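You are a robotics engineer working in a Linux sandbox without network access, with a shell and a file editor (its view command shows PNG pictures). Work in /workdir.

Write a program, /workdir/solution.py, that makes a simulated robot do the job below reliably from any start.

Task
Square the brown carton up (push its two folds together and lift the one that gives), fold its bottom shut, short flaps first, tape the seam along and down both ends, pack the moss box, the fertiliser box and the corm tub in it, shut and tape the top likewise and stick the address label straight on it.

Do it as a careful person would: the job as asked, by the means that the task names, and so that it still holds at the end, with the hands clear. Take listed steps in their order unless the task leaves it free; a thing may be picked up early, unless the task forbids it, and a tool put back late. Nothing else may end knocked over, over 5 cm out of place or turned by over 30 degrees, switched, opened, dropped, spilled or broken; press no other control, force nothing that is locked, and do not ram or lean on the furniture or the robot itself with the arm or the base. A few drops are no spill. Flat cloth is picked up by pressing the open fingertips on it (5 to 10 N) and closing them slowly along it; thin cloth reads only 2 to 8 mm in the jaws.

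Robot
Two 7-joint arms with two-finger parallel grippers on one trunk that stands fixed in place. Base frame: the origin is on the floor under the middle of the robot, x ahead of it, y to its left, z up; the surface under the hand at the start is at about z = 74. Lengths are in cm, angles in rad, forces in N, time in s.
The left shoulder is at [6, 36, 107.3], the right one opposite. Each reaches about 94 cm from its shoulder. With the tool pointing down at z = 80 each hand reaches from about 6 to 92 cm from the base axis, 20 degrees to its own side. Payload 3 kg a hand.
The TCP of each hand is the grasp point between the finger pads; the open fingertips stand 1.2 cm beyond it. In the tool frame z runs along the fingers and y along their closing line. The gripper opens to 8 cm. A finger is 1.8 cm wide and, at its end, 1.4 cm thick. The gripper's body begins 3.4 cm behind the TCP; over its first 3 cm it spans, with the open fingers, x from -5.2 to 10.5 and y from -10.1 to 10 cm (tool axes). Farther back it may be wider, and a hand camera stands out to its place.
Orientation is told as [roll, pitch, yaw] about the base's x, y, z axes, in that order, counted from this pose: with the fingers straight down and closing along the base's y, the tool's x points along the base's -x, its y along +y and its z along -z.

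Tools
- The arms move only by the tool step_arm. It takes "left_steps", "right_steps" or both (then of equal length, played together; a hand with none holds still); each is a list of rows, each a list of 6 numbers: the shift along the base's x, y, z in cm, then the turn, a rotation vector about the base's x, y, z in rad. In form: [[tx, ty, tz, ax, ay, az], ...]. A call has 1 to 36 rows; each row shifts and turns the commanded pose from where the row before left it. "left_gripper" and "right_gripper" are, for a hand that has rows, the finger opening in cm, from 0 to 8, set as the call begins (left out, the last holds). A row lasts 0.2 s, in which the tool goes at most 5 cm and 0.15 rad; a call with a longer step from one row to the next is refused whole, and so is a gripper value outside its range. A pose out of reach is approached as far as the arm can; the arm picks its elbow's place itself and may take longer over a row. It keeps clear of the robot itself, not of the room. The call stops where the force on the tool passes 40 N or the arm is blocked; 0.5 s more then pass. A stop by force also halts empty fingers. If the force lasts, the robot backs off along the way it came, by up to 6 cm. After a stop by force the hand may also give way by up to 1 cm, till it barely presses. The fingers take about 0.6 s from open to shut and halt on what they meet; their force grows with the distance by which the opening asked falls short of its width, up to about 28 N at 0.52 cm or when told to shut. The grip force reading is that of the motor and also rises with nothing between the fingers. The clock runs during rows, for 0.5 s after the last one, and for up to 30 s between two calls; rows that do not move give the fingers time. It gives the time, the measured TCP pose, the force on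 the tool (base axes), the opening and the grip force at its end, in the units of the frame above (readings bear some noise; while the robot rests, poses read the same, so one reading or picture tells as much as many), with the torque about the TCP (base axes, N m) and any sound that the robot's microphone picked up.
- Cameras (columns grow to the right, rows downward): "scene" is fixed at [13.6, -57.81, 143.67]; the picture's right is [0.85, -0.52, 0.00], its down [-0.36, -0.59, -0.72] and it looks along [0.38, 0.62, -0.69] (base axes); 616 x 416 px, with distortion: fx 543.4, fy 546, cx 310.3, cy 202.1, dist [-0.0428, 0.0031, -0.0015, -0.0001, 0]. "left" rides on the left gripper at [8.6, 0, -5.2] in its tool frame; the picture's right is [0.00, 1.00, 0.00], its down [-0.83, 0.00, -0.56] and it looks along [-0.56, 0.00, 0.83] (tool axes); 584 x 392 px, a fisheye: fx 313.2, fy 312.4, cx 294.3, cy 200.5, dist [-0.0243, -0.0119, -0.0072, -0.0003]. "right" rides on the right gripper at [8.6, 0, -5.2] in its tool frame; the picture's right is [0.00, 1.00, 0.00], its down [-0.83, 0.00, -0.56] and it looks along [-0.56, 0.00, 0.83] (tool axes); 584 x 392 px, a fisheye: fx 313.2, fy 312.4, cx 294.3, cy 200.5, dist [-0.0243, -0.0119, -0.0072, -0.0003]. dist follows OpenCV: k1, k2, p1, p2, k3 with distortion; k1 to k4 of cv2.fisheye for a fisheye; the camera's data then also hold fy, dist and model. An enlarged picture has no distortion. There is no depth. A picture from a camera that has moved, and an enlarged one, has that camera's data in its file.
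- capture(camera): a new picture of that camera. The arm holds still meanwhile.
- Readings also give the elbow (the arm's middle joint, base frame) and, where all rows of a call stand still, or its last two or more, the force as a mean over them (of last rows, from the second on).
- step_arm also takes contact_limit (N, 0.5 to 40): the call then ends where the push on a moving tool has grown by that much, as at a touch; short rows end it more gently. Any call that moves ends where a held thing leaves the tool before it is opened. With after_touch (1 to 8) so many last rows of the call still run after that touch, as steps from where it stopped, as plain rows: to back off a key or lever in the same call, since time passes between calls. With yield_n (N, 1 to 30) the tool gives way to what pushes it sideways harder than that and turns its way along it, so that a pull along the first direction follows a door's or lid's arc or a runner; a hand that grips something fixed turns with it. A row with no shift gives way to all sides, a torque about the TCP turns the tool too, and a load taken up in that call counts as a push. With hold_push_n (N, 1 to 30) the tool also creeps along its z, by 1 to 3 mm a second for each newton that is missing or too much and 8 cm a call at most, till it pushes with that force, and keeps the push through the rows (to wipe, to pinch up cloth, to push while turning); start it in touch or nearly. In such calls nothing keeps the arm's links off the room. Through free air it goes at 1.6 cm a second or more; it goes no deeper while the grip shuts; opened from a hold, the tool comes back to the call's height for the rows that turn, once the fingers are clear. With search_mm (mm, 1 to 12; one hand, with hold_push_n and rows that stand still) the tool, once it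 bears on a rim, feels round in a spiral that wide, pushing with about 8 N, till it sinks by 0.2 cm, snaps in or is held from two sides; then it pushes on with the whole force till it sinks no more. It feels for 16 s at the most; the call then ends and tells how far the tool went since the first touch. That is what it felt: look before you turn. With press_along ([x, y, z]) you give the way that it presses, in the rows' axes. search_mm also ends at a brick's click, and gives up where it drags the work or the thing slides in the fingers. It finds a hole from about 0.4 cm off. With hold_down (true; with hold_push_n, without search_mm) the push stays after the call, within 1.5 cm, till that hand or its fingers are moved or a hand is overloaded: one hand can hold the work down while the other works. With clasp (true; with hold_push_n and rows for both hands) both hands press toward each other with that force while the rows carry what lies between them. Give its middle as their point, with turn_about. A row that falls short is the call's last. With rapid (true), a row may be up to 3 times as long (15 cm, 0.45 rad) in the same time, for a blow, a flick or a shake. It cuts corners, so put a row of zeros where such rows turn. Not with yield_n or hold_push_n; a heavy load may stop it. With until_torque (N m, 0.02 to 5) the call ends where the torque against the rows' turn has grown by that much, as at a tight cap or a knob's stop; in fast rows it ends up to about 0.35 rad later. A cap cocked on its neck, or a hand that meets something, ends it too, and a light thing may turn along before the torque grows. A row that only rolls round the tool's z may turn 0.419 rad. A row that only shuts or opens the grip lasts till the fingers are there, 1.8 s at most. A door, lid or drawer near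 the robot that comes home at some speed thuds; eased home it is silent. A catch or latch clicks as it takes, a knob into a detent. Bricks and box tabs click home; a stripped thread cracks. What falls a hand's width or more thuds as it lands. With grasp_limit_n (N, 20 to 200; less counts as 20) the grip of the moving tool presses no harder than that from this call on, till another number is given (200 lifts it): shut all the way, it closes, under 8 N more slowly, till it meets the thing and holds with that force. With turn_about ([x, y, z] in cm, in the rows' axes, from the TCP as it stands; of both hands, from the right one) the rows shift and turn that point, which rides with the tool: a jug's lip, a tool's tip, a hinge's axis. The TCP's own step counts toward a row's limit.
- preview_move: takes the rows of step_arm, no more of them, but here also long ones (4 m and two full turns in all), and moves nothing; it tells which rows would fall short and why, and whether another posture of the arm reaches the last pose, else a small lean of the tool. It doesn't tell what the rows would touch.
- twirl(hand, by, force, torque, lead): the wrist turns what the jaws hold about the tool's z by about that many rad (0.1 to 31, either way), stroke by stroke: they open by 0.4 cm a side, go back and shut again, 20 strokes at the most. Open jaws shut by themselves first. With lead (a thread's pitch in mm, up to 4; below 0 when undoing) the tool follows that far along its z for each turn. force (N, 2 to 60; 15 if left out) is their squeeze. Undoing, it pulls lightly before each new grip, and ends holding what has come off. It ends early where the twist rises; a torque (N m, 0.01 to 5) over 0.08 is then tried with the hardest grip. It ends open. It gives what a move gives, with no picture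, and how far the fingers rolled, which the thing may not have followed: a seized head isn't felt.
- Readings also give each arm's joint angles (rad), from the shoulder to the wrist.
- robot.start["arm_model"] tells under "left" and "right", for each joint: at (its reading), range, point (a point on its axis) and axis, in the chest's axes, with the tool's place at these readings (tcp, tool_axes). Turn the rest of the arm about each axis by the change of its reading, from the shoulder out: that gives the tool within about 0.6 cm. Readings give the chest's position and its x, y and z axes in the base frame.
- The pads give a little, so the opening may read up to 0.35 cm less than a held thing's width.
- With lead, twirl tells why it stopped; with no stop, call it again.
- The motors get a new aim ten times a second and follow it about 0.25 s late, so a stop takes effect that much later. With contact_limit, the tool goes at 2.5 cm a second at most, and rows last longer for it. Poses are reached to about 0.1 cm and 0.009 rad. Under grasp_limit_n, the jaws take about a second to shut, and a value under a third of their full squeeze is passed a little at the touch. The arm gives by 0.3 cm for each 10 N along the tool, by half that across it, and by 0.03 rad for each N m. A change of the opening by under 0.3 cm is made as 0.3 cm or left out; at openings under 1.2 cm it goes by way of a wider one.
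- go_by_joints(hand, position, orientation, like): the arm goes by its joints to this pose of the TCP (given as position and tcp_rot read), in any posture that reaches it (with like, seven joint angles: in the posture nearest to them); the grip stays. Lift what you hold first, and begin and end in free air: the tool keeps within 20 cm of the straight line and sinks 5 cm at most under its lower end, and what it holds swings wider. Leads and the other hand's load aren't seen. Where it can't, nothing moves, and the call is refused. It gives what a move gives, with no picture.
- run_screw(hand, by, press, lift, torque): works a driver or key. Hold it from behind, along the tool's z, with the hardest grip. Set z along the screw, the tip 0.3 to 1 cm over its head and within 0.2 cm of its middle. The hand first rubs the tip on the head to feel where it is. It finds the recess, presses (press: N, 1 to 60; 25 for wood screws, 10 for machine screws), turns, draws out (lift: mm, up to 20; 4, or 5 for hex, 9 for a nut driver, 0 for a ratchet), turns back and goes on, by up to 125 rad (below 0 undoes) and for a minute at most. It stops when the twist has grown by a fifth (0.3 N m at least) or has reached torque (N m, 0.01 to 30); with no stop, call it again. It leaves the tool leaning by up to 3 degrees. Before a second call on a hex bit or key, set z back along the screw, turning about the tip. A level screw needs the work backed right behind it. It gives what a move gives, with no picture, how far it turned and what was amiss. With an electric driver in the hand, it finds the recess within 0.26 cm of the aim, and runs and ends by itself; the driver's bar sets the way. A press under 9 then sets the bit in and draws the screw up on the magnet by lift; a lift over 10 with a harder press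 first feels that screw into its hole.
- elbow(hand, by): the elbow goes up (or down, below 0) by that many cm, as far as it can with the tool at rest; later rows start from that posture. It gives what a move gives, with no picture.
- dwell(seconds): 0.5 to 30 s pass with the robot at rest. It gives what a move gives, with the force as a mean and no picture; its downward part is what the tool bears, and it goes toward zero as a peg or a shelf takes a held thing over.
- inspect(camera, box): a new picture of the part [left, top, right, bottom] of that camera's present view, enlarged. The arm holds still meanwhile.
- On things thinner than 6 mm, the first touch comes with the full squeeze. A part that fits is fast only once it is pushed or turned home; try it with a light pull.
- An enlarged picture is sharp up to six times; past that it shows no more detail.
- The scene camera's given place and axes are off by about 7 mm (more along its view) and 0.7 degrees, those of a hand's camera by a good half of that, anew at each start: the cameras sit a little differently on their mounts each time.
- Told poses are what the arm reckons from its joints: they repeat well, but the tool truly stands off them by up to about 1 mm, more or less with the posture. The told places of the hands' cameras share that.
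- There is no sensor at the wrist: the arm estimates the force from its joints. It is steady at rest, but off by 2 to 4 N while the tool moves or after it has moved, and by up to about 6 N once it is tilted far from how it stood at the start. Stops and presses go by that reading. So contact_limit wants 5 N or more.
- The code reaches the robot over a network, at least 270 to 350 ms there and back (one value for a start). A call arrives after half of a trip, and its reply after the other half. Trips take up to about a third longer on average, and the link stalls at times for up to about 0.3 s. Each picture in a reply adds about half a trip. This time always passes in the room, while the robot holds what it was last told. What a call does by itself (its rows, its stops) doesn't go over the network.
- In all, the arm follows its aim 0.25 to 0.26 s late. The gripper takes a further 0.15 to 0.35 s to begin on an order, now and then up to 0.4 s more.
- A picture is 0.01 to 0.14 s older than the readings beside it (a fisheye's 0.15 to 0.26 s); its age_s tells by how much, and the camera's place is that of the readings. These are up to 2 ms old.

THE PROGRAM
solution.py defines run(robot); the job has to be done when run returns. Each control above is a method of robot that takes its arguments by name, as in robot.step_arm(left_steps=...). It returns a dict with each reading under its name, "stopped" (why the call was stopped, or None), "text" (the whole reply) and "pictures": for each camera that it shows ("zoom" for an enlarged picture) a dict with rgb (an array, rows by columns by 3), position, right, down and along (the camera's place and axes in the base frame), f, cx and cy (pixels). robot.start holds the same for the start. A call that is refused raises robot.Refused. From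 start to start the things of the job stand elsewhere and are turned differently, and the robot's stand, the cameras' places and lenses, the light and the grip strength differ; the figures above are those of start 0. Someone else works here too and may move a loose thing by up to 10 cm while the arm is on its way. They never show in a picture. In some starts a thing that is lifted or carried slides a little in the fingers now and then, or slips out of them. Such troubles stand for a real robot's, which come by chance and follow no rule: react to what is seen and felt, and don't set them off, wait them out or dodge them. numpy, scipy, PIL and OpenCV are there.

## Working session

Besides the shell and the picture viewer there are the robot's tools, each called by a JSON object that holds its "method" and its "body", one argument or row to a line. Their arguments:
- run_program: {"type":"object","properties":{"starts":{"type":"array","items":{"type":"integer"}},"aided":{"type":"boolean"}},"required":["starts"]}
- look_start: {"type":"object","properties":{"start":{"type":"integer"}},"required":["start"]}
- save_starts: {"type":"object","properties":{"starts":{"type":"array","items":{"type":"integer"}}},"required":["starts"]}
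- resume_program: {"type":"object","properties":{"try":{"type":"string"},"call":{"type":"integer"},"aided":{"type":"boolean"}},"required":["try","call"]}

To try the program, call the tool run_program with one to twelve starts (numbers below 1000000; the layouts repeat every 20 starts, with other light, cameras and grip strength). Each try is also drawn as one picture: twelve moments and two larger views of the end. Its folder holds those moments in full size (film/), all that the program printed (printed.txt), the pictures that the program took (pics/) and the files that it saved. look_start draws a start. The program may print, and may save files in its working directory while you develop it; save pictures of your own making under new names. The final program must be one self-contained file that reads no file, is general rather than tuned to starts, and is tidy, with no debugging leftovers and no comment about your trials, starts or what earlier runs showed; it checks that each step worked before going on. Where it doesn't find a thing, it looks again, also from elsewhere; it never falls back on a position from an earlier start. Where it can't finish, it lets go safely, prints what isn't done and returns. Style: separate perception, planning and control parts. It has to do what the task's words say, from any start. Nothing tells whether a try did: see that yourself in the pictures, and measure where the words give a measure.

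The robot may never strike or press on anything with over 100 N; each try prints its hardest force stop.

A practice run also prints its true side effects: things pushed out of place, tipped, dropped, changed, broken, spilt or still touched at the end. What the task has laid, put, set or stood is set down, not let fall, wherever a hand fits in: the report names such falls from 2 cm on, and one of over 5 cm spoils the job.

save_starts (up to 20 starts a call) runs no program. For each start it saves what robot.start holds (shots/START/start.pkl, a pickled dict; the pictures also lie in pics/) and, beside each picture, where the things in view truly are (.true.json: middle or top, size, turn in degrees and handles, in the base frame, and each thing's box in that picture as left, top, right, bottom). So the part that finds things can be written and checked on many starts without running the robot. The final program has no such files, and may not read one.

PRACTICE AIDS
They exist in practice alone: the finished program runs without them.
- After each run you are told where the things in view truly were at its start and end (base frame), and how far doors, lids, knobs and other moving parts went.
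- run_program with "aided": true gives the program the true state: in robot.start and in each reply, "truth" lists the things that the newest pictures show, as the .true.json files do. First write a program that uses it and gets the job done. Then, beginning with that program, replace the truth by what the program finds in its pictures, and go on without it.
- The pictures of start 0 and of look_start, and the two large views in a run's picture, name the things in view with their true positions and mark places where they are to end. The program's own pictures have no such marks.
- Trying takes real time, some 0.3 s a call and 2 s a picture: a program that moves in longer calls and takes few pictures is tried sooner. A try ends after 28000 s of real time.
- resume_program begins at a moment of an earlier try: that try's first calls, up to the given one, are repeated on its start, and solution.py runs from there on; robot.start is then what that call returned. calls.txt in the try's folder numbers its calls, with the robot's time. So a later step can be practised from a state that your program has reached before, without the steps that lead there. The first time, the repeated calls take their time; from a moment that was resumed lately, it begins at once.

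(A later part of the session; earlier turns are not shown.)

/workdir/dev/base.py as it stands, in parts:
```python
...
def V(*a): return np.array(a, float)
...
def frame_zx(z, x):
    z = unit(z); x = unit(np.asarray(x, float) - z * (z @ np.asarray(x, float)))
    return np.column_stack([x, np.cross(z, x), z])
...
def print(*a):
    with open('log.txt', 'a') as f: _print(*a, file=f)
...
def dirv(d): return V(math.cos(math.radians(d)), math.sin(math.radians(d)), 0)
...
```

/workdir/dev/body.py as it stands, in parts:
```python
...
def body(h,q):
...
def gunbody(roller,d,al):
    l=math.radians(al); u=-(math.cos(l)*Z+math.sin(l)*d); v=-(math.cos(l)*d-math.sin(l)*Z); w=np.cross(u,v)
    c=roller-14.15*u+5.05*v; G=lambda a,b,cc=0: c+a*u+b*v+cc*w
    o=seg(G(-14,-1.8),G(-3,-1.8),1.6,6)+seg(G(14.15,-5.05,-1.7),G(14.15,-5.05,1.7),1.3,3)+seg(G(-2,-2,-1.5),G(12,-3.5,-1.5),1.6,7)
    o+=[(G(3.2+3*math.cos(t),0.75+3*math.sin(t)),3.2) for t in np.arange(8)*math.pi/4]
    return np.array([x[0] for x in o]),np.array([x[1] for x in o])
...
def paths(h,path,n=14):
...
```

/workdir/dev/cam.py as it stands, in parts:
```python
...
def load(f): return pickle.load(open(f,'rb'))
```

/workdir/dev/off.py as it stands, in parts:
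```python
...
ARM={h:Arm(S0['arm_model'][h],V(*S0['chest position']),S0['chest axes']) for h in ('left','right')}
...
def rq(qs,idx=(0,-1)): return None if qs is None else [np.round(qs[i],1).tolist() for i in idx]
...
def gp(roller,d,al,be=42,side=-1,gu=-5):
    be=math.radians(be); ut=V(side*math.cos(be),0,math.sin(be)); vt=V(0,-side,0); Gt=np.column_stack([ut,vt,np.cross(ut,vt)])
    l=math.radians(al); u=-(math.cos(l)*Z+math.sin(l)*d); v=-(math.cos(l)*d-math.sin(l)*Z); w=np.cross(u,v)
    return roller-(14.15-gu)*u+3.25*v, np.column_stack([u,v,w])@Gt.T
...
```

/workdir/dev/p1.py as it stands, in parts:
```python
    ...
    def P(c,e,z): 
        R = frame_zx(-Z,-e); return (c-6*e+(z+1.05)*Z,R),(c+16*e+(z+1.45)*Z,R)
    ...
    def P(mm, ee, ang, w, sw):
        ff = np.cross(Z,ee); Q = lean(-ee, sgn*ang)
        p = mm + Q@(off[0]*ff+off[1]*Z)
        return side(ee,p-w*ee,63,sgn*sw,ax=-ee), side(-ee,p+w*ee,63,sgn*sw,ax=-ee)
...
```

```bash
cd /workdir && cat dev/kin.py dev/off.py dev/body.py dev/cam.py; ls dev runs; cat mk lg pv last
```

```text
class Arm:
    """Kinematics of one arm, from the joint axes that the robot reports."""
    def __init__(self, model, chest, axes):
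        A = np.array(axes, float).T
        self.q0 = np.array(model['at'])
        self.lo, self.hi = np.array(model['range']).T
        self.point = np.array(model['point']) @ A.T + chest
        axis = np.array(model['axis']) @ A.T
        self.axis = axis / np.linalg.norm(axis, axis=1)[:, None]
        self.tcp = A @ np.array(model['tcp']) + chest
        u, _, vt = np.linalg.svd(A @ np.array(model['tool_axes']).T)
        self.tool = u @ vt
        self.K = np.array([[[0, -z, y], [z, 0, -x], [-y, x, 0]] for x, y, z in self.axis])
        self.K2 = self.K @ self.K

    def fk(self, q):
        d = np.asarray(q) - self.q0
        turns = np.eye(3) + np.sin(d)[:, None, None] * self.K + (1 - np.cos(d))[:, None, None] * self.K2
        R, t = np.eye(3), np.zeros(3)
        points, axes = np.zeros((7, 3)), np.zeros((7, 3))
        for i in range(7):
            points[i], axes[i] = R @ self.point[i] + t, R @ self.axis[i]
            R = R @ turns[i]
            t = points[i] - R @ self.point[i]
        return R @ self.tcp + t, R @ self.tool, points, axes

    def ik(self, p, R, q, margin=0.08, steps=40, centre=0.15):
        q = np.array(q, float)
        mid, half = (self.lo + self.hi) / 2, (self.hi - self.lo) / 2
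        for k in range(steps):
            tp, tR, points, axes = self.fk(q)
            err = np.r_[(p - tp) / 30, rvec(R @ tR.T)]
            size = np.linalg.norm(err)
            if size < 1e-3 and k > 3:
                break
            J = np.vstack([np.cross(axes, tp - points).T / 30, axes.T])
            near = (q - mid) / half
            W = 1 / (1 + 20 * near ** 8)
            Jp = (J * W).T @ np.linalg.inv((J * W) @ J.T + 1e-4 * np.eye(6))
            drift = -centre * near ** 5 if k < steps - 6 else np.zeros(7)
            dq = Jp @ err + drift - Jp @ (J @ drift)
            q = np.clip(q + dq * min(1, 0.4 / (np.abs(dq).max() + 1e-9)), self.lo + margin, self.hi - margin)
        tp, tR, _, _ = self.fk(q)
        return q, np.linalg.norm(np.r_[(p - tp) / 30, rvec(R @ tR.T)]) < 0.01

    def room(self, q):
        return float(np.minimum(q - self.lo, self.hi - q).min())
import pickle,json,sys,os
D='/workdir/dev'
exec(open(D+'/base.py').read().split('_print = print')[0]); exec(open(D+'/kin.py').read())
S0=pickle.load(open(D+'/../shots/0/start.pkl','rb'))
ARM={h:Arm(S0['arm_model'][h],V(*S0['chest position']),S0['chest axes']) for h in ('left','right')}
X,Y,Z=np.eye(3)
rng=np.random.default_rng(0)
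def best(h,path,n=12):
    a=ARM[h]; out=(-1,None)
    for i in range(n):
        q=a.q0 if i==0 else np.clip(a.q0+rng.normal(0,[.7,.5,.7,.4,1.3,.8,1.8]),a.lo+.1,a.hi-.1)
        qs=[]
        for p,R in path:
            q,ok=a.ik(p,R,q)
            if not ok or (qs and np.abs(q-qs[-1]).max()>1.0) or a.fk(q)[2][3][2]<95: break
            qs.append(q)
        else:
            m=min(a.room(q) for q in qs)
            if m>out[0]: out=(m,qs)
    return out
def dirv(d): return V(math.cos(math.radians(d)), math.sin(math.radians(d)), 0)
def lean(axis, d): return rot(axis, math.radians(d))
def rq(qs,idx=(0,-1)): return None if qs is None else [np.round(qs[i],1).tolist() for i in idx]
def skeleton(h,q):
    p,R,pts,ax=ARM[h].fk(q)
    # shoulder, elbow, wrist centre, joint 7 top, hand
    S=ARM[h].S
    return p,R,pts,ax
def closest(p1,a1,p2,a2):
    n=np.cross(a1,a2); return p1+a1*(np.cross(p2-p1,a2)@n)/(n@n)
def spheres(h,q):
    p,R,pts,ax=ARM[h].fk(q)
    S=closest(pts[0],ax[0],pts[1],ax[1]); E=closest(pts[3],ax[3],pts[2],np.cross(ax[3],ax[2])); W=closest(pts[4],ax[4],pts[5],ax[5])
    E=pts[3]+ax[3]*((S-pts[3])@ax[3])
    z=R[:,2]; top=p-z*((p-W)@z+7)
    out=[(S+(E-S)*k,7) for k in np.linspace(0,1,6)]+[(E+(W-E)*k,6.5) for k in np.linspace(0,1,7)]
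    out+=[(top+(p-12*z-top)*k,5) for k in np.linspace(0,1,4)]
    out+=[(p-7*z+R[:,1]*y,3.5) for y in (-7,-3,3,7)]+[(p+R@V(9,0,-6),2)]
    return np.array([o[0] for o in out]),np.array([o[1] for o in out])
def gap(ql,qr):
    a,ra=spheres('left',ql); c,rc=spheres('right',qr)
    d=np.linalg.norm(a[:,None]-c[None],axis=2)-ra[:,None]-rc[None]
    i=np.unravel_index(d.argmin(),d.shape); return d.min(),i
def side(i, p, tau, edge=0.85):
    t=math.radians(tau); R=frame_zx(math.sin(t)*i-math.cos(t)*Z, math.cos(t)*i+math.sin(t)*Z)
    return p-R@V(edge,0,1.2),R
def gp(roller,d,al,be=42,side=-1,gu=-5):
    be=math.radians(be); ut=V(side*math.cos(be),0,math.sin(be)); vt=V(0,-side,0); Gt=np.column_stack([ut,vt,np.cross(ut,vt)])
    l=math.radians(al); u=-(math.cos(l)*Z+math.sin(l)*d); v=-(math.cos(l)*d-math.sin(l)*Z); w=np.cross(u,v)
    return roller-(14.15-gu)*u+3.25*v, np.column_stack([u,v,w])@Gt.T
def sols(h,P,n=40,mg=0.2):
    a=ARM[h]; out=[]
    for i in range(n):
        q=np.clip(a.q0+rng.normal(0,[.8,.6,.9,.4,1.3,.8,1.8]),a.lo+.1,a.hi-.1)
        q,ok=a.ik(*P,q,centre=0.05)
        if ok and a.room(q)>mg and spheres(h,q)[0][5][2]>100: out.append(q)
    return out
exec(open('/workdir/dev/off.py').read())
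def seg(a,b,r,n): return [(a+(b-a)*k,r) for k in np.linspace(0,1,n)]
def body(h,q):
    p,R,P,A=ARM[h].fk(q)
    S,P3,E,W,J7=P[0],P[2],P[3],P[4],P[6]
    W=P[4]; J7=W+np.cross(A[5],A[6])*0
    z=R[:,2]; J7=p-20.7*z
    F0=W-38.4*A[4]
    o=seg(S,P3,6,6)+seg(E-5*A[3],E+5*A[3],6,3)+seg(F0,F0+16*A[4],5.8,4)
    o+=seg(W-20*A[4]+4*A[5],W+8.5*A[5],3.8,6)+seg(W,W+6*A[5],5.3,2)
    o+=seg(W,J7,5.2,3)+seg(J7-1*z,J7+7*z,4.8,3)
    o+=seg(p-7*z-7*R[:,1],p-7*z+7*R[:,1],3.4,7)+[(p+R@V(9.3,0,-6.3),2),(p+R@V(5.5,0,-7.5),1),(p+R@V(-3.5,0,-7.4),2.6),(p-1*z,2.2)]
    return np.array([x[0] for x in o]),np.array([x[1] for x in o])
def gunbody(roller,d,al):
    l=math.radians(al); u=-(math.cos(l)*Z+math.sin(l)*d); v=-(math.cos(l)*d-math.sin(l)*Z); w=np.cross(u,v)
    c=roller-14.15*u+5.05*v; G=lambda a,b,cc=0: c+a*u+b*v+cc*w
    o=seg(G(-14,-1.8),G(-3,-1.8),1.6,6)+seg(G(14.15,-5.05,-1.7),G(14.15,-5.05,1.7),1.3,3)+seg(G(-2,-2,-1.5),G(12,-3.5,-1.5),1.6,7)
    o+=[(G(3.2+3*math.cos(t),0.75+3*math.sin(t)),3.2) for t in np.arange(8)*math.pi/4]
    return np.array([x[0] for x in o]),np.array([x[1] for x in o])
def dist(a,b): return (np.linalg.norm(a[0][:,None]-b[0][None],axis=2)-a[1][:,None]-b[1][None]).min()
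def paths(h,path,n=14):
    a=ARM[h]; out=[]
    for i in range(n):
        q=a.q0 if i==0 else np.clip(a.q0+rng.normal(0,[.8,.5,.9,.4,1.3,.8,1.8]),a.lo+.1,a.hi-.1)
        qs=[]
        for p,R in path:
            q,ok=a.ik(p,R,q)
            if not ok or (qs and np.abs(q-qs[-1]).max()>0.9) or a.fk(q)[2][3][2]<98: break
            qs.append(q)
        else: out.append((min(a.room(q) for q in qs),qs))
    return sorted(out,key=lambda x:-x[0])
import numpy as np, cv2, pickle
def axes(pic):
    C=np.column_stack([pic['right'],pic['down'],pic['along']]).astype(float)
    u,_,vt=np.linalg.svd(C); return u@vt
def project(pic,P):
    P=np.asarray(P,float); q=(P-np.asarray(pic['position']))@axes(pic)
    x,y,z=q[...,0],q[...,1],q[...,2]
    m=pic.get('model'); k=pic.get('dist')
    if m=='fisheye':
        r=np.hypot(x,y)+1e-12; th=np.arctan2(r,z); t2=th*th
        d=th*(1+t2*(k[0]+t2*(k[1]+t2*(k[2]+t2*k[3])))); a,b=x/r*d,y/r*d
    else:
        a,b=x/z,y/z
        if m=='radial':
            r2=a*a+b*b; g=1+r2*(k[0]+r2*(k[1]+r2*k[4]))
            a,b=a*g+2*k[2]*a*b+k[3]*(r2+2*a*a),b*g+k[2]*(r2+2*b*b)+2*k[3]*a*b
    return np.stack([pic['f']*a+pic['cx'],pic.get('fy',pic['f'])*b+pic['cy']],-1)
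def ray(pic,uv):
    uv=np.asarray(uv,float); a=(uv[...,0]-pic['cx'])/pic['f']; b=(uv[...,1]-pic['cy'])/pic.get('fy',pic['f'])
    m=pic.get('model'); k=pic.get('dist')
    if m=='fisheye':
        d=np.hypot(a,b)+1e-12; th=d.copy()
        for _ in range(12):
            t2=th*th; th=d/(1+t2*(k[0]+t2*(k[1]+t2*(k[2]+t2*k[3]))))
        q=np.stack([a/d*np.sin(th),b/d*np.sin(th),np.cos(th)],-1)
    else:
        if m=='radial':
            a0,b0=a,b
            for _ in range(8):
                r2=a*a+b*b; g=1+r2*(k[0]+r2*(k[1]+r2*k[4]))
                a,b=(a0-2*k[2]*a*b-k[3]*(r2+2*a*a))/g,(b0-k[2]*(r2+2*b*b)-2*k[3]*a*b)/g
        q=np.stack([a,b,np.ones_like(a)],-1); q/=np.linalg.norm(q,axis=-1,keepdims=True)
    return q@axes(pic).T
def ortho(pic,o,e1,e2,r1,r2,res):
    s=np.arange(r1[0],r1[1],res); t=np.arange(r2[1],r2[0],-res)
    S,T=np.meshgrid(s,t); P=np.asarray(o)+S[...,None]*np.asarray(e1)+T[...,None]*np.asarray(e2)
    uv=project(pic,P).astype(np.float32)
    im=cv2.remap(pic['rgb'][:,:,::-1].copy(),uv[...,0],uv[...,1],cv2.INTER_CUBIC)
    return im
def grid(im,r1,r2,res,step=1):
    im=im.copy()
    for s in range(int(np.ceil(r1[0])),int(r1[1])+1):
        if s%step: continue
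        x=int((s-r1[0])/res); cv2.line(im,(x,0),(x,8),(0,255,255),1); cv2.putText(im,str(s),(x+1,20),0,0.35,(0,255,255),1)
        for t in range(int(np.ceil(r2[0])),int(r2[1])+1):
            if t%step==0: cv2.circle(im,(x,int((r2[1]-t)/res)),1,(255,255,0),-1)
    for t in range(int(np.ceil(r2[0])),int(r2[1])+1):
        if t%step==0: cv2.putText(im,str(t),(0,int((r2[1]-t)/res)+4),0,0.35,(0,255,255),1)
    return im
def load(f): return pickle.load(open(f,'rb'))
dev:
base.py
body.py
cam.py
e1.py
e2.py
e3.py
e4.py
g.py
kin.py
off.py
p1.py
r1.py
r2.py
s1.py
s2.py
t1.py
tile.py

runs:
002_start5
003_start18
004_start0
005_start16
006_start16
007_start16
008_start16
009_start16
010_start16
011_start16
012_start16
013_start16
014_start16
015_start16
016_start16
017_start16
018_start16
019_start16
020_start16
021_start16
022_start16
023_start16
024_start16
025_start16
026_start16
027_start16
028_start16
029_start16
030_start16
031_start16
#!/bin/bash
cd /workdir; cat "$@" > solution.py
#!/bin/bash
cd $(/workdir/last); cat log.txt | sed -E 's/[A-Z]{3}=-?0(\.[0-9])? //g' | cut -c1-240
if [ $# -gt 0 ]; then c=$1; s=$2; shift; shift; python3 /workdir/dev/tile.py /tmp/a.png $c $s $(for f in "$@"; do echo $f.png; done); fi
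#!/bin/bash
cd $(/workdir/last); c=$1; s=$2; shift; shift; python3 /workdir/dev/tile.py /tmp/a.png $c $s $(for f in "$@"; do ls ./$f.png ./${f}_left.png ./${f}_right.png ./${f}_scene.png 2>/dev/null; done)
#!/bin/bash
ls -d /workdir/runs/* | sort | tail -${1:-1} | head -1
```

```bash
cd /workdir && ls start0/pics shots/16 shots/16/pics; python3 -c "
import json
for x in json.load(open('start0/pics/000_scene.true.json')) if False else []: pass
import glob
for f in sorted(glob.glob('shots/16/pics/*.true.json')):
    print(f)
    d=json.load(open(f))
    for x in (d if isinstance(d,list) else d.get('things',d)): print('  ',x)
"
```

```text
shots/16:
pics
start.pkl

shots/16/pics:
000_left.json
000_left.png
000_left.true.json
000_right.json
000_right.png
000_right.true.json
000_scene.json
000_scene.png
000_scene.true.json

start0/pics:
000_left.json
000_left.png
000_right.json
000_right.png
000_scene.json
000_scene.png
shots/16/pics/000_left.true.json
   {'name': 'brown carton', 'centre': [46.3, -8.7, 74.2], 'size': [20.0, 9.1, 0.4], 'yaw': -107.0, 'tilt': 0, 'foot_top_z': [74.0, 74.3], 'box': [-16, 9, 80, 132]}
   {'name': 'moss box', 'centre': [50.7, 20.8, 76.0], 'size': [4.5, 9.5, 4.0], 'yaw': -178.0, 'tilt': 0, 'foot_top_z': [74.0, 78.0], 'box': [119, 38, 226, 100]}
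   {'name': 'brown carton inside', 'top': [42.5, -7.5, 80.8], 'size': [18.8, 11.8], 'yaw': -107.0}
   {'name': 'fertiliser box', 'centre': [50.4, 8.2, 75.5], 'size': [7.0, 4.0, 3.0], 'yaw': 41.0, 'tilt': 0, 'foot_top_z': [74.0, 77.0], 'box': [50, 38, 126, 120]}
   {'name': 'corm tub', 'centre': [40.1, 19.6, 76.6], 'size': [5.1, 5.1, 5.2], 'yaw': 119.0, 'tilt': 0, 'foot_top_z': [74.0, 79.1], 'box': [113, -58, 196, 10]}
   {'name': 'address label', 'centre': [63.3, 18.0, 81.5], 'size': [5.6, 8.6, 0.0], 'yaw': -85.0, 'tilt': 0, 'foot_top_z': [81.4, 81.6], 'box': [119, 155, 187, 227]}
   {'name': 'brown carton back top flap', 'centre': [50.1, -23.4, 75.0], 'handles': [[52.5, -24.1, 75.0]], 'moves': 'turns', 'axis': [0.29, 0.96, 0.0], 'pivot': [46.9, -22.4, 75.0], 'now': 0.0, 'shut_open': [90.0, 0.0], 'box': [-35, 74, 17, 153]}
   {'name': 'brown carton right top flap', 'centre': [48.7, -26.6, 74.4], 'handles': [[51.1, -27.4, 74.4]], 'moves': 'turns', 'axis': [-0.29, -0.96, 0.03], 'pivot': [45.5, -25.7, 74.4], 'now': -0.0, 'shut_open': [90.0, 0.0]}
   {'name': 'brown carton back wall', 'centre': [42.6, -21.1, 75.0], 'moves': 'turns', 'axis': [-0.96, 0.29, 0.0], 'pivot': [39.7, -30.7, 74.8], 'now': 178.0, 'shut_open': [90.0, 0.0], 'box': [-30, 25, 27, 122]}
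   {'name': 'label feeder', 'centre': [67.2, 18.3, 77.7], 'size': [12.0, 11.8, 7.5], 'yaw': -85.0, 'tilt': 0, 'foot_top_z': [74.0, 81.5], 'box': [111, 150, 232, 263]}
   {'name': 'brown carton front top flap', 'centre': [53.9, -11.0, 74.2], 'handles': [[56.2, -11.7, 74.2]], 'moves': 'turns', 'axis': [-0.29, -0.96, 0.0], 'pivot': [50.7, -10.0, 74.2], 'now': 0.0, 'shut_open': [90.0, 0.0], 'box': [-6, 81, 64, 160]}
   {'name': 'brown carton right wall', 'centre': [41.5, -24.5, 74.4], 'moves': 'turns', 'axis': [-0.96, 0.29, 0.0], 'pivot': [43.4, -18.3, 74.3], 'now': 2.0, 'shut_open': [90.0, 0.0]}
   {'name': 'brown carton left top flap', 'centre': [54.5, -7.5, 74.8], 'handles': [[56.9, -8.2, 74.8]], 'moves': 'turns', 'axis': [0.29, 0.96, -0.03], 'pivot': [51.3, -6.5, 74.8], 'now': 0.0, 'shut_open': [90.0, 0.0], 'box': [-6, 79, 63, 159]}
   {'name': 'green tape gun', 'centre': [51.8, -42.9, 76.9], 'size': [30.7, 12.5, 5.8], 'yaw': 2.0, 'tilt': 0, 'foot_top_z': [74.0, 79.8], 'handles': [[42.5, -44.9, 76.9]], 'box': [-37, 146, -29, 200]}
   {'name': 'brown carton left wall', 'centre': [47.3, -5.3, 74.8], 'moves': 'turns', 'axis': [-0.96, 0.29, 0.0], 'pivot': [45.4, -11.5, 74.8], 'now': 2.0, 'shut_open': [90.0, 0.0], 'box': [-15, 14, 77, 130]}
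   {'name': 'brown carton back bottom flap', 'centre': [35.0, -18.8, 75.0], 'handles': [[31.7, -21.2, 75.0]], 'moves': 'turns', 'axis': [-0.29, -0.96, 0.0], 'pivot': [38.2, -19.8, 75.0], 'now': 0.0, 'shut_open': [90.0, 0.0], 'box': [-16, -5, 28, 66]}
shots/16/pics/000_right.true.json
   {'name': 'brown carton', 'centre': [46.3, -8.7, 74.2], 'size': [20.0, 9.1, 0.4], 'yaw': -107.0, 'tilt': 0, 'foot_top_z': [74.0, 74.3]}
   {'name': 'moss box', 'centre': [50.7, 20.8, 76.0], 'size': [4.5, 9.5, 4.0], 'yaw': -178.0, 'tilt': 0, 'foot_top_z': [74.0, 78.0], 'box': [540, 88, 598, 141]}
   {'name': 'brown carton inside', 'top': [42.5, -7.5, 80.8], 'size': [18.8, 11.8], 'yaw': -107.0}
   {'name': 'fertiliser box', 'centre': [50.4, 8.2, 75.5], 'size': [7.0, 4.0, 3.0], 'yaw': 41.0, 'tilt': 0, 'foot_top_z': [74.0, 77.0], 'box': [495, 61, 545, 132]}
   {'name': 'corm tub', 'centre': [40.1, 19.6, 76.6], 'size': [5.1, 5.1, 5.2], 'yaw': 119.0, 'tilt': 0, 'foot_top_z': [74.0, 79.1], 'box': [550, 18, 604, 86]}
   {'name': 'address label', 'centre': [63.3, 18.0, 81.5], 'size': [5.6, 8.6, 0.0], 'yaw': -85.0, 'tilt': 0, 'foot_top_z': [81.4, 81.6], 'box': [541, 173, 577, 226]}
   {'name': 'brown carton back top flap', 'centre': [50.1, -23.4, 75.0], 'handles': [[52.5, -24.1, 75.0]], 'moves': 'turns', 'axis': [0.29, 0.96, 0.0], 'pivot': [46.9, -22.4, 75.0], 'now': 0.0, 'shut_open': [90.0, 0.0], 'box': [193, 18, 383, 121]}
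   {'name': 'brown carton right top flap', 'centre': [48.7, -26.6, 74.4], 'handles': [[51.1, -27.4, 74.4]], 'moves': 'turns', 'axis': [-0.29, -0.96, 0.03], 'pivot': [45.5, -25.7, 74.4], 'now': -0.0, 'shut_open': [90.0, 0.0]}
   {'name': 'brown carton back wall', 'centre': [42.6, -21.1, 75.0], 'moves': 'turns', 'axis': [-0.96, 0.29, 0.0], 'pivot': [39.7, -30.7, 74.8], 'now': 178.0, 'shut_open': [90.0, 0.0], 'box': [201, -54, 423, 75]}
   {'name': 'label feeder', 'centre': [67.2, 18.3, 77.7], 'size': [12.0, 11.8, 7.5], 'yaw': -85.0, 'tilt': 0, 'foot_top_z': [74.0, 81.5], 'box': [495, 167, 579, 256]}
   {'name': 'brown carton front top flap', 'centre': [53.9, -11.0, 74.2], 'handles': [[56.2, -11.7, 74.2]], 'moves': 'turns', 'axis': [-0.29, -0.96, 0.0], 'pivot': [50.7, -10.0, 74.2], 'now': 0.0, 'shut_open': [90.0, 0.0], 'box': [357, 67, 445, 150]}
   {'name': 'brown carton right wall', 'centre': [41.5, -24.5, 74.4], 'moves': 'turns', 'axis': [-0.96, 0.29, 0.0], 'pivot': [43.4, -18.3, 74.3], 'now': 2.0, 'shut_open': [90.0, 0.0]}
   {'name': 'brown carton left top flap', 'centre': [54.5, -7.5, 74.8], 'handles': [[56.9, -8.2, 74.8]], 'moves': 'turns', 'axis': [0.29, 0.96, -0.03], 'pivot': [51.3, -6.5, 74.8], 'now': 0.0, 'shut_open': [90.0, 0.0], 'box': [362, 65, 471, 151]}
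   {'name': 'green tape gun', 'centre': [51.8, -42.9, 76.9], 'size': [30.7, 12.5, 5.8], 'yaw': 2.0, 'tilt': 0, 'foot_top_z': [74.0, 79.8], 'handles': [[42.5, -44.9, 76.9]], 'box': [43, -50, 208, 216]}
   {'name': 'brown carton left wall', 'centre': [47.3, -5.3, 74.8], 'moves': 'turns', 'axis': [-0.96, 0.29, 0.0], 'pivot': [45.4, -11.5, 74.8], 'now': 2.0, 'shut_open': [90.0, 0.0], 'box': [375, -3, 504, 113]}
   {'name': 'brown carton back bottom flap', 'centre': [35.0, -18.8, 75.0], 'handles': [[31.7, -21.2, 75.0]], 'moves': 'turns', 'axis': [-0.29, -0.96, 0.0], 'pivot': [38.2, -19.8, 75.0], 'now': 0.0, 'shut_open': [90.0, 0.0], 'box': [227, -99, 440, 4]}
shots/16/pics/000_scene.true.json
   {'name': 'brown carton', 'centre': [46.3, -8.7, 74.2], 'size': [20.0, 9.1, 0.4], 'yaw': -107.0, 'tilt': 0, 'foot_top_z': [74.0, 74.3]}
   {'name': 'moss box', 'centre': [50.7, 20.8, 76.0], 'size': [4.5, 9.5, 4.0], 'yaw': -178.0, 'tilt': 0, 'foot_top_z': [74.0, 78.0], 'box': [221, 126, 266, 172]}
   {'name': 'brown carton inside', 'top': [42.5, -7.5, 80.8], 'size': [18.8, 11.8], 'yaw': -107.0}
   {'name': 'fertiliser box', 'centre': [50.4, 8.2, 75.5], 'size': [7.0, 4.0, 3.0], 'yaw': 41.0, 'tilt': 0, 'foot_top_z': [74.0, 77.0], 'box': [261, 165, 292, 203]}
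   {'name': 'corm tub', 'centre': [40.1, 19.6, 76.6], 'size': [5.1, 5.1, 5.2], 'yaw': 119.0, 'tilt': 0, 'foot_top_z': [74.0, 79.1], 'box': [184, 150, 213, 187]}
   {'name': 'address label', 'centre': [63.3, 18.0, 81.5], 'size': [5.6, 8.6, 0.0], 'yaw': -85.0, 'tilt': 0, 'foot_top_z': [81.4, 81.6], 'box': [277, 97, 327, 125]}
   {'name': 'brown carton back top flap', 'centre': [50.1, -23.4, 75.0], 'handles': [[52.5, -24.1, 75.0]], 'moves': 'turns', 'axis': [0.29, 0.96, 0.0], 'pivot': [46.9, -22.4, 75.0], 'now': 0.0, 'shut_open': [90.0, 0.0], 'box': [346, 245, 440, 352]}
   {'name': 'brown carton right top flap', 'centre': [48.7, -26.6, 74.4], 'handles': [[51.1, -27.4, 74.4]], 'moves': 'turns', 'axis': [-0.29, -0.96, 0.03], 'pivot': [45.5, -25.7, 74.4], 'now': -0.0, 'shut_open': [90.0, 0.0], 'box': [399, 340, 437, 354]}
   {'name': 'brown carton back wall', 'centre': [42.6, -21.1, 75.0], 'moves': 'turns', 'axis': [-0.96, 0.29, 0.0], 'pivot': [39.7, -30.7, 74.8], 'now': 178.0, 'shut_open': [90.0, 0.0], 'box': [293, 254, 400, 375]}
   {'name': 'label feeder', 'centre': [67.2, 18.3, 77.7], 'size': [12.0, 11.8, 7.5], 'yaw': -85.0, 'tilt': 0, 'foot_top_z': [74.0, 81.5], 'box': [279, 83, 357, 155]}
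   {'name': 'brown carton front top flap', 'centre': [53.9, -11.0, 74.2], 'handles': [[56.2, -11.7, 74.2]], 'moves': 'turns', 'axis': [-0.29, -0.96, 0.0], 'pivot': [50.7, -10.0, 74.2], 'now': 0.0, 'shut_open': [90.0, 0.0], 'box': [346, 200, 380, 255]}
   {'name': 'brown carton right wall', 'centre': [41.5, -24.5, 74.4], 'moves': 'turns', 'axis': [-0.96, 0.29, 0.0], 'pivot': [43.4, -18.3, 74.3], 'now': 2.0, 'shut_open': [90.0, 0.0], 'box': [341, 356, 397, 376]}
   {'name': 'brown carton left top flap', 'centre': [54.5, -7.5, 74.8], 'handles': [[56.9, -8.2, 74.8]], 'moves': 'turns', 'axis': [0.29, 0.96, -0.03], 'pivot': [51.3, -6.5, 74.8], 'now': 0.0, 'shut_open': [90.0, 0.0], 'box': [317, 199, 379, 254]}
   {'name': 'green tape gun', 'centre': [51.8, -42.9, 76.9], 'size': [30.7, 12.5, 5.8], 'yaw': 2.0, 'tilt': 0, 'foot_top_z': [74.0, 79.8], 'handles': [[42.5, -44.9, 76.9]], 'box': [453, 309, 606, 420]}
   {'name': 'brown carton left wall', 'centre': [47.3, -5.3, 74.8], 'moves': 'turns', 'axis': [-0.96, 0.29, 0.0], 'pivot': [45.4, -11.5, 74.8], 'now': 2.0, 'shut_open': [90.0, 0.0], 'box': [272, 205, 343, 267]}
   {'name': 'brown carton back bottom flap', 'centre': [35.0, -18.8, 75.0], 'handles': [[31.7, -21.2, 75.0]], 'moves': 'turns', 'axis': [-0.29, -0.96, 0.0], 'pivot': [38.2, -19.8, 75.0], 'now': 0.0, 'shut_open': [90.0, 0.0], 'box': [255, 270, 338, 388]}
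```

View /workdir/start0/pics/000_scene.png

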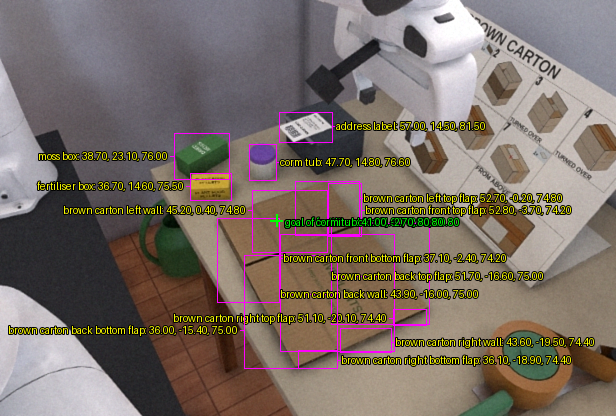

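```bash
cd /workdir && cat > /tmp/h1.py <<'E'
exec(open('/workdir/dev/body.py').read())
def under(i,p,tau):
    t=math.radians(tau); R=frame_zx(math.sin(t)*i-math.cos(t)*Z, -(math.cos(t)*i+math.sin(t)*Z))
    return p-R@V(-0.85*-1,0,1.2),R
def dd(a,b):
    d=(np.linalg.norm(a[0][:,None]-b[0][None],axis=2)-a[1][:,None]-b[1][None]); i=np.unravel_index(d.argmin(),d.shape); return round(d.min(),1),int(i[0]),int(i[1])
for top in (V(50,-19,89.9),V(46,-12,83.8)):
  d=-Y; f=X
  st=[(-11.6,-3,31),(-11.2,0.5,31),(-7,1.2,25),(0,1.2,30),(9,1.2,40),(11.6,-1,70),(11.6,-4,70)]
  gpath=[gp(top+s*d+z*Z,d,al,21,-1,-4.7) for s,z,al in st]
  pr=paths('right',gpath); qr=pr[0][1]; print('R',round(pr[0][0],2),rq(qr))
  for az,tau in ((25,50),(35,50),(35,60),(25,60),(45,55)):
    i=dirv(az); off=4.7*math.sin(math.radians(az))
    hp=[under(i,top+5.5*d,tau),under(i,top+2*d-(5+off)*f,tau)]
    for m,ql in paths('left',hp,10)[:3]:
        o=[]
        for k,(s,z,al) in enumerate(st):
            q=ql[0] if k<3 else ql[1]
            o.append((dd(body('left',q),body('right',qr[k]))[0],dd(body('left',q),gunbody(top+s*d+z*Z,d,al))[:2]))
        print(az,tau,round(m,2),rq(ql,(0,)),o)
E
python3 /tmp/h1.py | sed 's/np.float64//g'
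```

```text
R 0.7 [[-0.1, 0.6, 0.5, 1.5, 0.4, 2.2, 0.1], [-0.6, 0.9, 0.4, 1.4, -0.0, 2.4, -0.9]]
25 50 0.52 [[1.8, 1.2, -1.1, 1.4, 0.1, 0.9, 1.6]] [((5.8), ((6.4), 33)), ((6.9), ((7.1), 33)), ((6.4), ((5.3), 33)), ((7.1), ((3.2), 13)), ((7.2), ((-2.4), 11)), ((3.6), ((-5.1), 10)), ((1.8), ((-7.3), 10))]
25 50 0.52 [[1.8, 1.2, -1.1, 1.4, 0.1, 0.9, 1.6]] [((5.8), ((6.4), 33)), ((6.9), ((7.1), 33)), ((6.4), ((5.3), 33)), ((7.1), ((3.2), 13)), ((7.2), ((-2.4), 11)), ((3.7), ((-5.1), 10)), ((1.8), ((-7.3), 10))]
25 50 0.41 [[-1.3, -1.3, 1.9, 1.4, 0.3, 1.0, 1.5]] [((5.8), ((6.4), 33)), ((6.6), ((7.1), 33)), ((6.1), ((5.3), 33)), ((6.5), ((3.0), 13)), ((5.3), ((-3.1), 11)), ((2.0), ((-6.5), 10)), ((0.5), ((-7.8), 10))]
35 50 0.42 [[1.7, 1.3, -1.1, 1.2, 0.2, 1.2, 1.6]] [((5.8), ((7.9), 33)), ((7.4), ((8.5), 33)), ((7.7), ((6.8), 33)), ((7.1), ((4.0), 37)), ((2.5), ((-0.7), 11)), ((-1.8), ((-7.6), 10)), ((-3.4), ((-8.0), 10))]
35 50 0.42 [[1.7, 1.3, -1.1, 1.2, 0.2, 1.2, 1.6]] [((5.8), ((7.9), 33)), ((7.4), ((8.5), 33)), ((7.7), ((6.8), 33)), ((7.1), ((4.0), 37)), ((2.4), ((-0.7), 11)), ((-1.9), ((-7.6), 10)), ((-3.5), ((-8.0), 10))]
35 50 0.42 [[1.7, 1.3, -1.1, 1.2, 0.2, 1.2, 1.6]] [((5.8), ((7.9), 33)), ((7.4), ((8.5), 33)), ((7.7), ((6.8), 33)), ((7.1), ((4.0), 37)), ((2.4), ((-0.7), 11)), ((-1.9), ((-7.6), 10)), ((-3.5), ((-8.0), 10))]
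35 60 0.34 [[1.8, 1.4, -1.2, 1.1, 0.1, 1.3, 1.7]] [((7.5), ((9.0), 33)), ((9.0), ((9.7), 33)), ((9.7), ((7.9), 33)), ((9.5), ((4.3), 37)), ((4.6), ((2.6), 11)), ((-2.1), ((-4.7), 10)), ((-4.3), ((-6.4), 10))]
35 60 0.33 [[1.8, 1.4, -1.2, 1.1, 0.1, 1.3, 1.7]] [((7.5), ((9.0), 33)), ((9.0), ((9.7), 33)), ((9.7), ((7.9), 33)), ((9.5), ((4.3), 37)), ((4.6), ((2.5), 11)), ((-2.2), ((-4.7), 10)), ((-4.3), ((-6.4), 10))]
35 60 0.29 [[-1.4, -1.4, 1.9, 1.1, 0.2, 1.3, 1.7]] [((7.5), ((9.0), 33)), ((9.0), ((9.7), 33)), ((9.7), ((7.9), 33)), ((9.4), ((4.3), 37)), ((4.1), ((2.4), 11)), ((-2.5), ((-5.1), 10)), ((-4.8), ((-6.3), 10))]
25 60 0.37 [[-1.3, -1.3, 2.0, 1.4, 0.1, 1.0, 1.6]] [((7.5), ((7.4), 33)), ((9.1), ((8.3), 33)), ((9.2), ((6.5), 33)), ((9.0), ((3.7), 37)), ((6.7), ((-0.6), 11)), ((3.0), ((-5.4), 10)), ((1.1), ((-8.0), 10))]
25 60 0.37 [[-1.3, -1.3, 2.0, 1.4, 0.1, 1.0, 1.6]] [((7.5), ((7.4), 33)), ((9.1), ((8.3), 33)), ((9.2), ((6.5), 33)), ((9.0), ((3.7), 37)), ((6.7), ((-0.6), 11)), ((2.9), ((-5.4), 10)), ((1.0), ((-8.0), 10))]
25 60 0.37 [[-1.3, -1.3, 2.0, 1.4, 0.1, 1.0, 1.6]] [((7.5), ((7.4), 33)), ((9.1), ((8.3), 33)), ((9.2), ((6.5), 33)), ((9.0), ((3.7), 37)), ((6.7), ((-0.6), 11)), ((2.9), ((-5.4), 10)), ((1.0), ((-8.0), 10))]
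45 55 0.3 [[1.6, 1.4, -1.1, 0.8, 0.2, 1.5, 1.8]] [((6.5), ((9.9), 33)), ((8.1), ((10.4), 33)), ((8.7), ((8.7), 33)), ((8.5), ((4.6), 37)), ((2.8), ((1.4), 27)), ((-4.9), ((-5.0), 10)), ((-4.9), ((-5.1), 10))]
45 55 0.3 [[1.6, 1.4, -1.1, 0.8, 0.2, 1.5, 1.8]] [((6.5), ((9.9), 33)), ((8.1), ((10.4), 33)), ((8.7), ((8.7), 33)), ((8.5), ((4.6), 37)), ((2.8), ((1.4), 27)), ((-4.9), ((-5.0), 10)), ((-4.9), ((-5.1), 10))]
45 55 0.3 [[1.6, 1.4, -1.2, 0.8, 0.2, 1.5, 1.8]] [((6.5), ((9.9), 33)), ((8.1), ((10.4), 33)), ((8.7), ((8.7), 33)), ((8.5), ((4.6), 37)), ((2.8), ((1.4), 27)), ((-4.9), ((-5.0), 10)), ((-4.8), ((-5.1), 10))]
R 0.94 [[0.0, 0.6, 0.4, 1.6, 0.5, 2.0, 0.0], [-0.4, 0.8, 0.3, 1.7, 0.1, 2.1, -1.0]]
25 50 0.51 [[2.0, 1.2, -1.1, 1.8, 0.2, 0.7, 1.6]] [((4.3), ((6.1), 16)), ((5.3), ((7.1), 33)), ((5.6), ((5.3), 16)), ((7.8), ((1.7), 13)), ((11.0), ((-5.2), 11)), ((9.9), ((-6.5), 10)), ((8.1), ((-4.3), 10))]
25 50 0.5 [[2.0, 1.2, -1.1, 1.8, 0.2, 0.7, 1.6]] [((4.3), ((6.1), 16)), ((5.3), ((7.1), 33)), ((5.6), ((5.3), 16)), ((7.8), ((1.7), 13)), ((11.1), ((-5.2), 11)), ((9.9), ((-6.5), 10)), ((8.1), ((-4.3), 10))]
25 50 0.5 [[2.0, 1.2, -1.1, 1.8, 0.2, 0.7, 1.6]] [((4.2), ((6.1), 16)), ((5.3), ((7.1), 33)), ((5.6), ((5.3), 16)), ((7.8), ((1.7), 13)), ((11.0), ((-5.2), 11)), ((9.8), ((-6.5), 10)), ((8.0), ((-4.2), 10))]
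35 50 0.42 [[2.0, 1.3, -1.2, 1.6, 0.3, 0.9, 1.6]] [((5.8), ((7.6), 17)), ((6.7), ((8.5), 33)), ((6.1), ((6.8), 33)), ((7.1), ((3.8), 13)), ((7.0), ((-2.0), 11)), ((3.5), ((-5.0), 11)), ((1.6), ((-7.2), 10))]
35 50 0.41 [[2.0, 1.3, -1.2, 1.6, 0.3, 1.0, 1.6]] [((5.8), ((7.6), 17)), ((6.7), ((8.5), 33)), ((6.1), ((6.8), 33)), ((7.1), ((3.8), 13)), ((7.0), ((-2.0), 11)), ((3.4), ((-5.1), 10)), ((1.5), ((-7.2), 10))]
35 50 0.38 [[-1.1, -1.3, 2.0, 1.6, 0.4, 1.0, 1.6]] [((5.8), ((7.7), 16)), ((6.7), ((8.5), 33)), ((6.0), ((6.8), 33)), ((6.9), ((3.8), 13)), ((6.4), ((-2.3), 11)), ((2.6), ((-5.6), 10)), ((0.8), ((-7.2), 10))]
35 60 0.31 [[2.0, 1.4, -1.2, 1.6, 0.2, 1.0, 1.7]] [((7.5), ((9.0), 33)), ((9.0), ((9.7), 33)), ((9.4), ((7.9), 33)), ((9.9), ((4.3), 37)), ((7.4), ((0.8), 11)), ((2.3), ((-4.4), 10)), ((0.7), ((-7.2), 10))]
35 60 0.29 [[-1.1, -1.4, 1.9, 1.6, 0.2, 1.0, 1.7]] [((7.5), ((9.0), 33)), ((9.0), ((9.7), 33)), ((9.3), ((7.9), 33)), ((9.6), ((4.3), 37)), ((6.9), ((0.7), 11)), ((2.0), ((-4.8), 10)), ((0.3), ((-7.6), 10))]
35 60 0.29 [[-1.1, -1.4, 1.9, 1.6, 0.3, 1.0, 1.7]] [((7.5), ((9.0), 33)), ((9.0), ((9.7), 33)), ((9.3), ((7.9), 33)), ((9.6), ((4.3), 37)), ((6.9), ((0.7), 11)), ((2.0), ((-4.9), 10)), ((0.3), ((-7.6), 10))]
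25 60 0.32 [[-1.0, -1.4, 1.9, 1.7, 0.2, 0.8, 1.6]] [((6.6), ((7.4), 33)), ((7.8), ((8.3), 33)), ((7.9), ((6.5), 33)), ((9.0), ((3.7), 37)), ((10.3), ((-3.2), 11)), ((7.4), ((-4.9), 11)), ((5.6), ((-4.9), 10))]
25 60 0.32 [[-1.0, -1.4, 1.9, 1.7, 0.2, 0.8, 1.6]] [((6.6), ((7.4), 33)), ((7.8), ((8.3), 33)), ((7.9), ((6.5), 33)), ((9.0), ((3.7), 37)), ((10.3), ((-3.2), 11)), ((7.4), ((-4.9), 11)), ((5.6), ((-4.9), 10))]
25 60 0.27 [[-1.0, -1.5, 1.9, 1.7, 0.3, 0.8, 1.6]] [((6.4), ((7.4), 33)), ((7.8), ((8.3), 33)), ((7.8), ((6.5), 33)), ((9.0), ((3.7), 37)), ((10.1), ((-3.1), 11)), ((7.1), ((-4.9), 11)), ((5.3), ((-4.9), 10))]
45 55 0.3 [[1.9, 1.4, -1.2, 1.4, 0.3, 1.2, 1.7]] [((6.5), ((9.9), 33)), ((8.1), ((10.4), 33)), ((8.7), ((8.7), 33)), ((8.5), ((4.6), 37)), ((3.7), ((1.2), 11)), ((-2.8), ((-5.7), 10)), ((-3.8), ((-7.6), 10))]
45 55 0.28 [[-1.2, -1.4, 1.9, 1.4, 0.4, 1.2, 1.7]] [((6.5), ((9.9), 33)), ((8.1), ((10.4), 33)), ((8.7), ((8.7), 33)), ((8.3), ((4.6), 37)), ((3.4), ((1.1), 11)), ((-3.0), ((-5.9), 10)), ((-4.1), ((-7.4), 10))]
45 55 0.28 [[-1.2, -1.4, 1.9, 1.4, 0.4, 1.2, 1.7]] [((6.5), ((9.9), 33)), ((8.1), ((10.4), 33)), ((8.7), ((8.7), 33)), ((8.3), ((4.6), 37)), ((3.3), ((1.1), 11)), ((-3.0), ((-5.9), 10)), ((-4.1), ((-7.4), 10))]
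```

```bash
cd /workdir && cat > /tmp/h2.py <<'E'
exec(open('/workdir/dev/body.py').read())
np.set_printoptions(precision=2,suppress=True)
for h in ('left','right'):
  a=ARM[h]; p,R,P,A=a.fk(a.q0); print(h,a.q0,p); print(np.c_[P,A])
print(body('left',ARM['left'].q0)[0][:21])
E
python3 /tmp/h2.py
```

```text
left [-0.04 -0.24  0.    2.34  0.    1.04 -0.04] [ 52.64  38.   107.11]
[[  6.    36.02 107.3    0.     0.    -1.  ]
 [  6.    36.02 107.3   -0.04   1.     0.  ]
 [ -1.48  35.7  138.     0.24   0.01  -0.97]
 [  6.53  36.04 139.95  -0.04   1.     0.  ]
 [ 43.84  37.63 127.8   -0.86  -0.04   0.5 ]
 [ 43.84  37.63 127.8   -0.04   1.     0.  ]
 [ 52.64  38.   117.11  -0.    -0.     1.  ]]
right [ 0.27 -0.23  0.13  2.33  0.04  1.04  0.38] [ 49.23 -17.56 106.88]
[[  6.02 -35.98 107.3    0.     0.     1.  ]
 [  6.02 -35.98 107.3   -0.27   0.96   0.  ]
 [ -0.9  -37.88 138.07  -0.22  -0.06   0.97]
 [  6.49 -34.76 139.93  -0.38   0.92  -0.03]
 [ 41.07 -20.8  127.59   0.8    0.32  -0.51]
 [ 41.07 -20.8  127.59  -0.37   0.93   0.  ]
 [ 49.25 -17.57 116.88  -0.     0.    -1.  ]]
[[  6.    36.02 107.3 ]
 [  4.5   35.96 113.44]
 [  3.    35.89 119.58]
 [  1.51  35.83 125.72]
 [  0.01  35.76 131.86]
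 [ -1.48  35.7  138.  ]
 [  6.74  31.05 139.95]
 [  6.53  36.04 139.95]
 [  6.31  41.04 139.95]
 [ 77.02  39.04 108.51]
 [ 72.41  38.85 111.19]
 [ 67.8   38.65 113.87]
 [ 63.2   38.45 116.55]
 [ 60.95  42.36 117.75]
 [ 57.46  43.11 119.76]
 [ 53.96  43.86 121.77]
 [ 50.47  44.62 123.78]
 [ 46.98  45.37 125.79]
 [ 43.48  46.12 127.8 ]
 [ 43.84  37.63 127.8 ]
 [ 43.59  43.62 127.8 ]]
```

```bash
cd /workdir && python3 - <<'E'
s=open('dev/body.py').read()
s=s.replace("    S,P3,E,W,J7=P[0]","    if h=='left': A=A*np.array([-1,1,-1,1,-1,1,-1])[:,None]\n    S,P3,E,W,J7=P[0]")
open('dev/body.py','w').write(s)
E
cat >> /tmp/h1.py <<'E'
print('031',dd(body('left',[.88,.39,-.13,2.08,1.71,.56,.94]),body('right',[.45,-.25,.08,2.28,-.65,1.15,-2.51])))
E
sed -i 's/((25,50),(35,50),(35,60),(25,60),(45,55))/((25,45),(25,55),(35,55),(-25,55))/; s/\[:3\]:/[:1]:/' /tmp/h1.py; python3 /tmp/h1.py | sed 's/np.float64//g; s/[()]//g'
```

```text
R 0.7 [[-0.1, 0.6, 0.5, 1.5, 0.4, 2.2, 0.1], [-0.6, 0.9, 0.4, 1.4, -0.0, 2.4, -0.9]]
25 45 0.55 [[1.8, 1.1, -1.0, 1.4, 0.1, 0.9, 1.5]] [5.0, 5.9, 33, 6.6, 6.4, 33, 7.5, 4.8, 33, 10.4, 3.2, 37, 11.6, 2.3, 27, 11.5, 4.3, 27, 11.2, 4.4, 27]
25 55 0.46 [[1.8, 1.3, -1.1, 1.4, 0.1, 1.0, 1.6]] [6.7, 6.9, 33, 8.3, 7.7, 33, 9.1, 5.9, 33, 10.4, 3.5, 37, 10.6, 3.2, 27, 10.0, 4.4, 27, 9.8, 4.9, 27]
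35 55 0.38 [[1.8, 1.3, -1.2, 1.1, 0.2, 1.2, 1.7]] [6.6, 8.4, 33, 8.2, 9.1, 33, 8.9, 7.4, 33, 10.1, 4.1, 37, 10.1, 2.3, 27, 9.6, 3.6, 27, 9.4, 4.0, 27]
-25 55 0.43 [[2.0, 1.3, -1.1, 1.7, 1.5, 0.1, -0.2]] [4.8, -0.5, 33, 7.6, 1.3, 33, 8.9, -1.5, 33, 10.4, -0.5, 37, 16.5, 4.5, 37, 16.6, 7.4, 37, 16.6, 8.5, 37]
R 0.95 [[0.1, 0.6, 0.3, 1.6, 0.5, 2.0, 0.0], [-0.4, 0.8, 0.2, 1.7, 0.1, 2.1, -1.0]]
25 45 0.54 [[2.0, 1.1, -1.1, 1.8, 0.2, 0.7, 1.5]] [5.0, 5.9, 33, 6.6, 6.4, 33, 7.5, 4.8, 33, 10.4, 3.2, 37, 11.6, 2.3, 27, 14.4, 4.3, 27, 14.3, 4.4, 27]
25 55 0.42 [[2.1, 1.3, -1.1, 1.8, 0.2, 0.7, 1.6]] [6.7, 6.9, 33, 8.3, 7.7, 33, 9.1, 5.9, 33, 11.7, 3.5, 37, 12.7, 3.2, 27, 13.0, 4.4, 27, 13.0, 4.9, 27]
35 55 0.36 [[2.0, 1.4, -1.2, 1.6, 0.3, 1.0, 1.7]] [6.6, 8.4, 33, 8.2, 9.1, 33, 8.9, 7.4, 33, 11.9, 4.1, 37, 12.0, 2.3, 27, 12.1, 3.6, 27, 12.1, 4.0, 27]
-25 55 0.39 [[-1.1, -1.2, 2.2, 1.8, 2.4, -0.0, -1.1]] [4.8, -0.5, 33, 7.6, 1.3, 33, 8.9, -1.5, 33, 10.4, -0.5, 37, 16.5, 4.5, 37, 19.2, 7.4, 37, 19.2, 8.5, 37]
031 6.4, 19, 27
```

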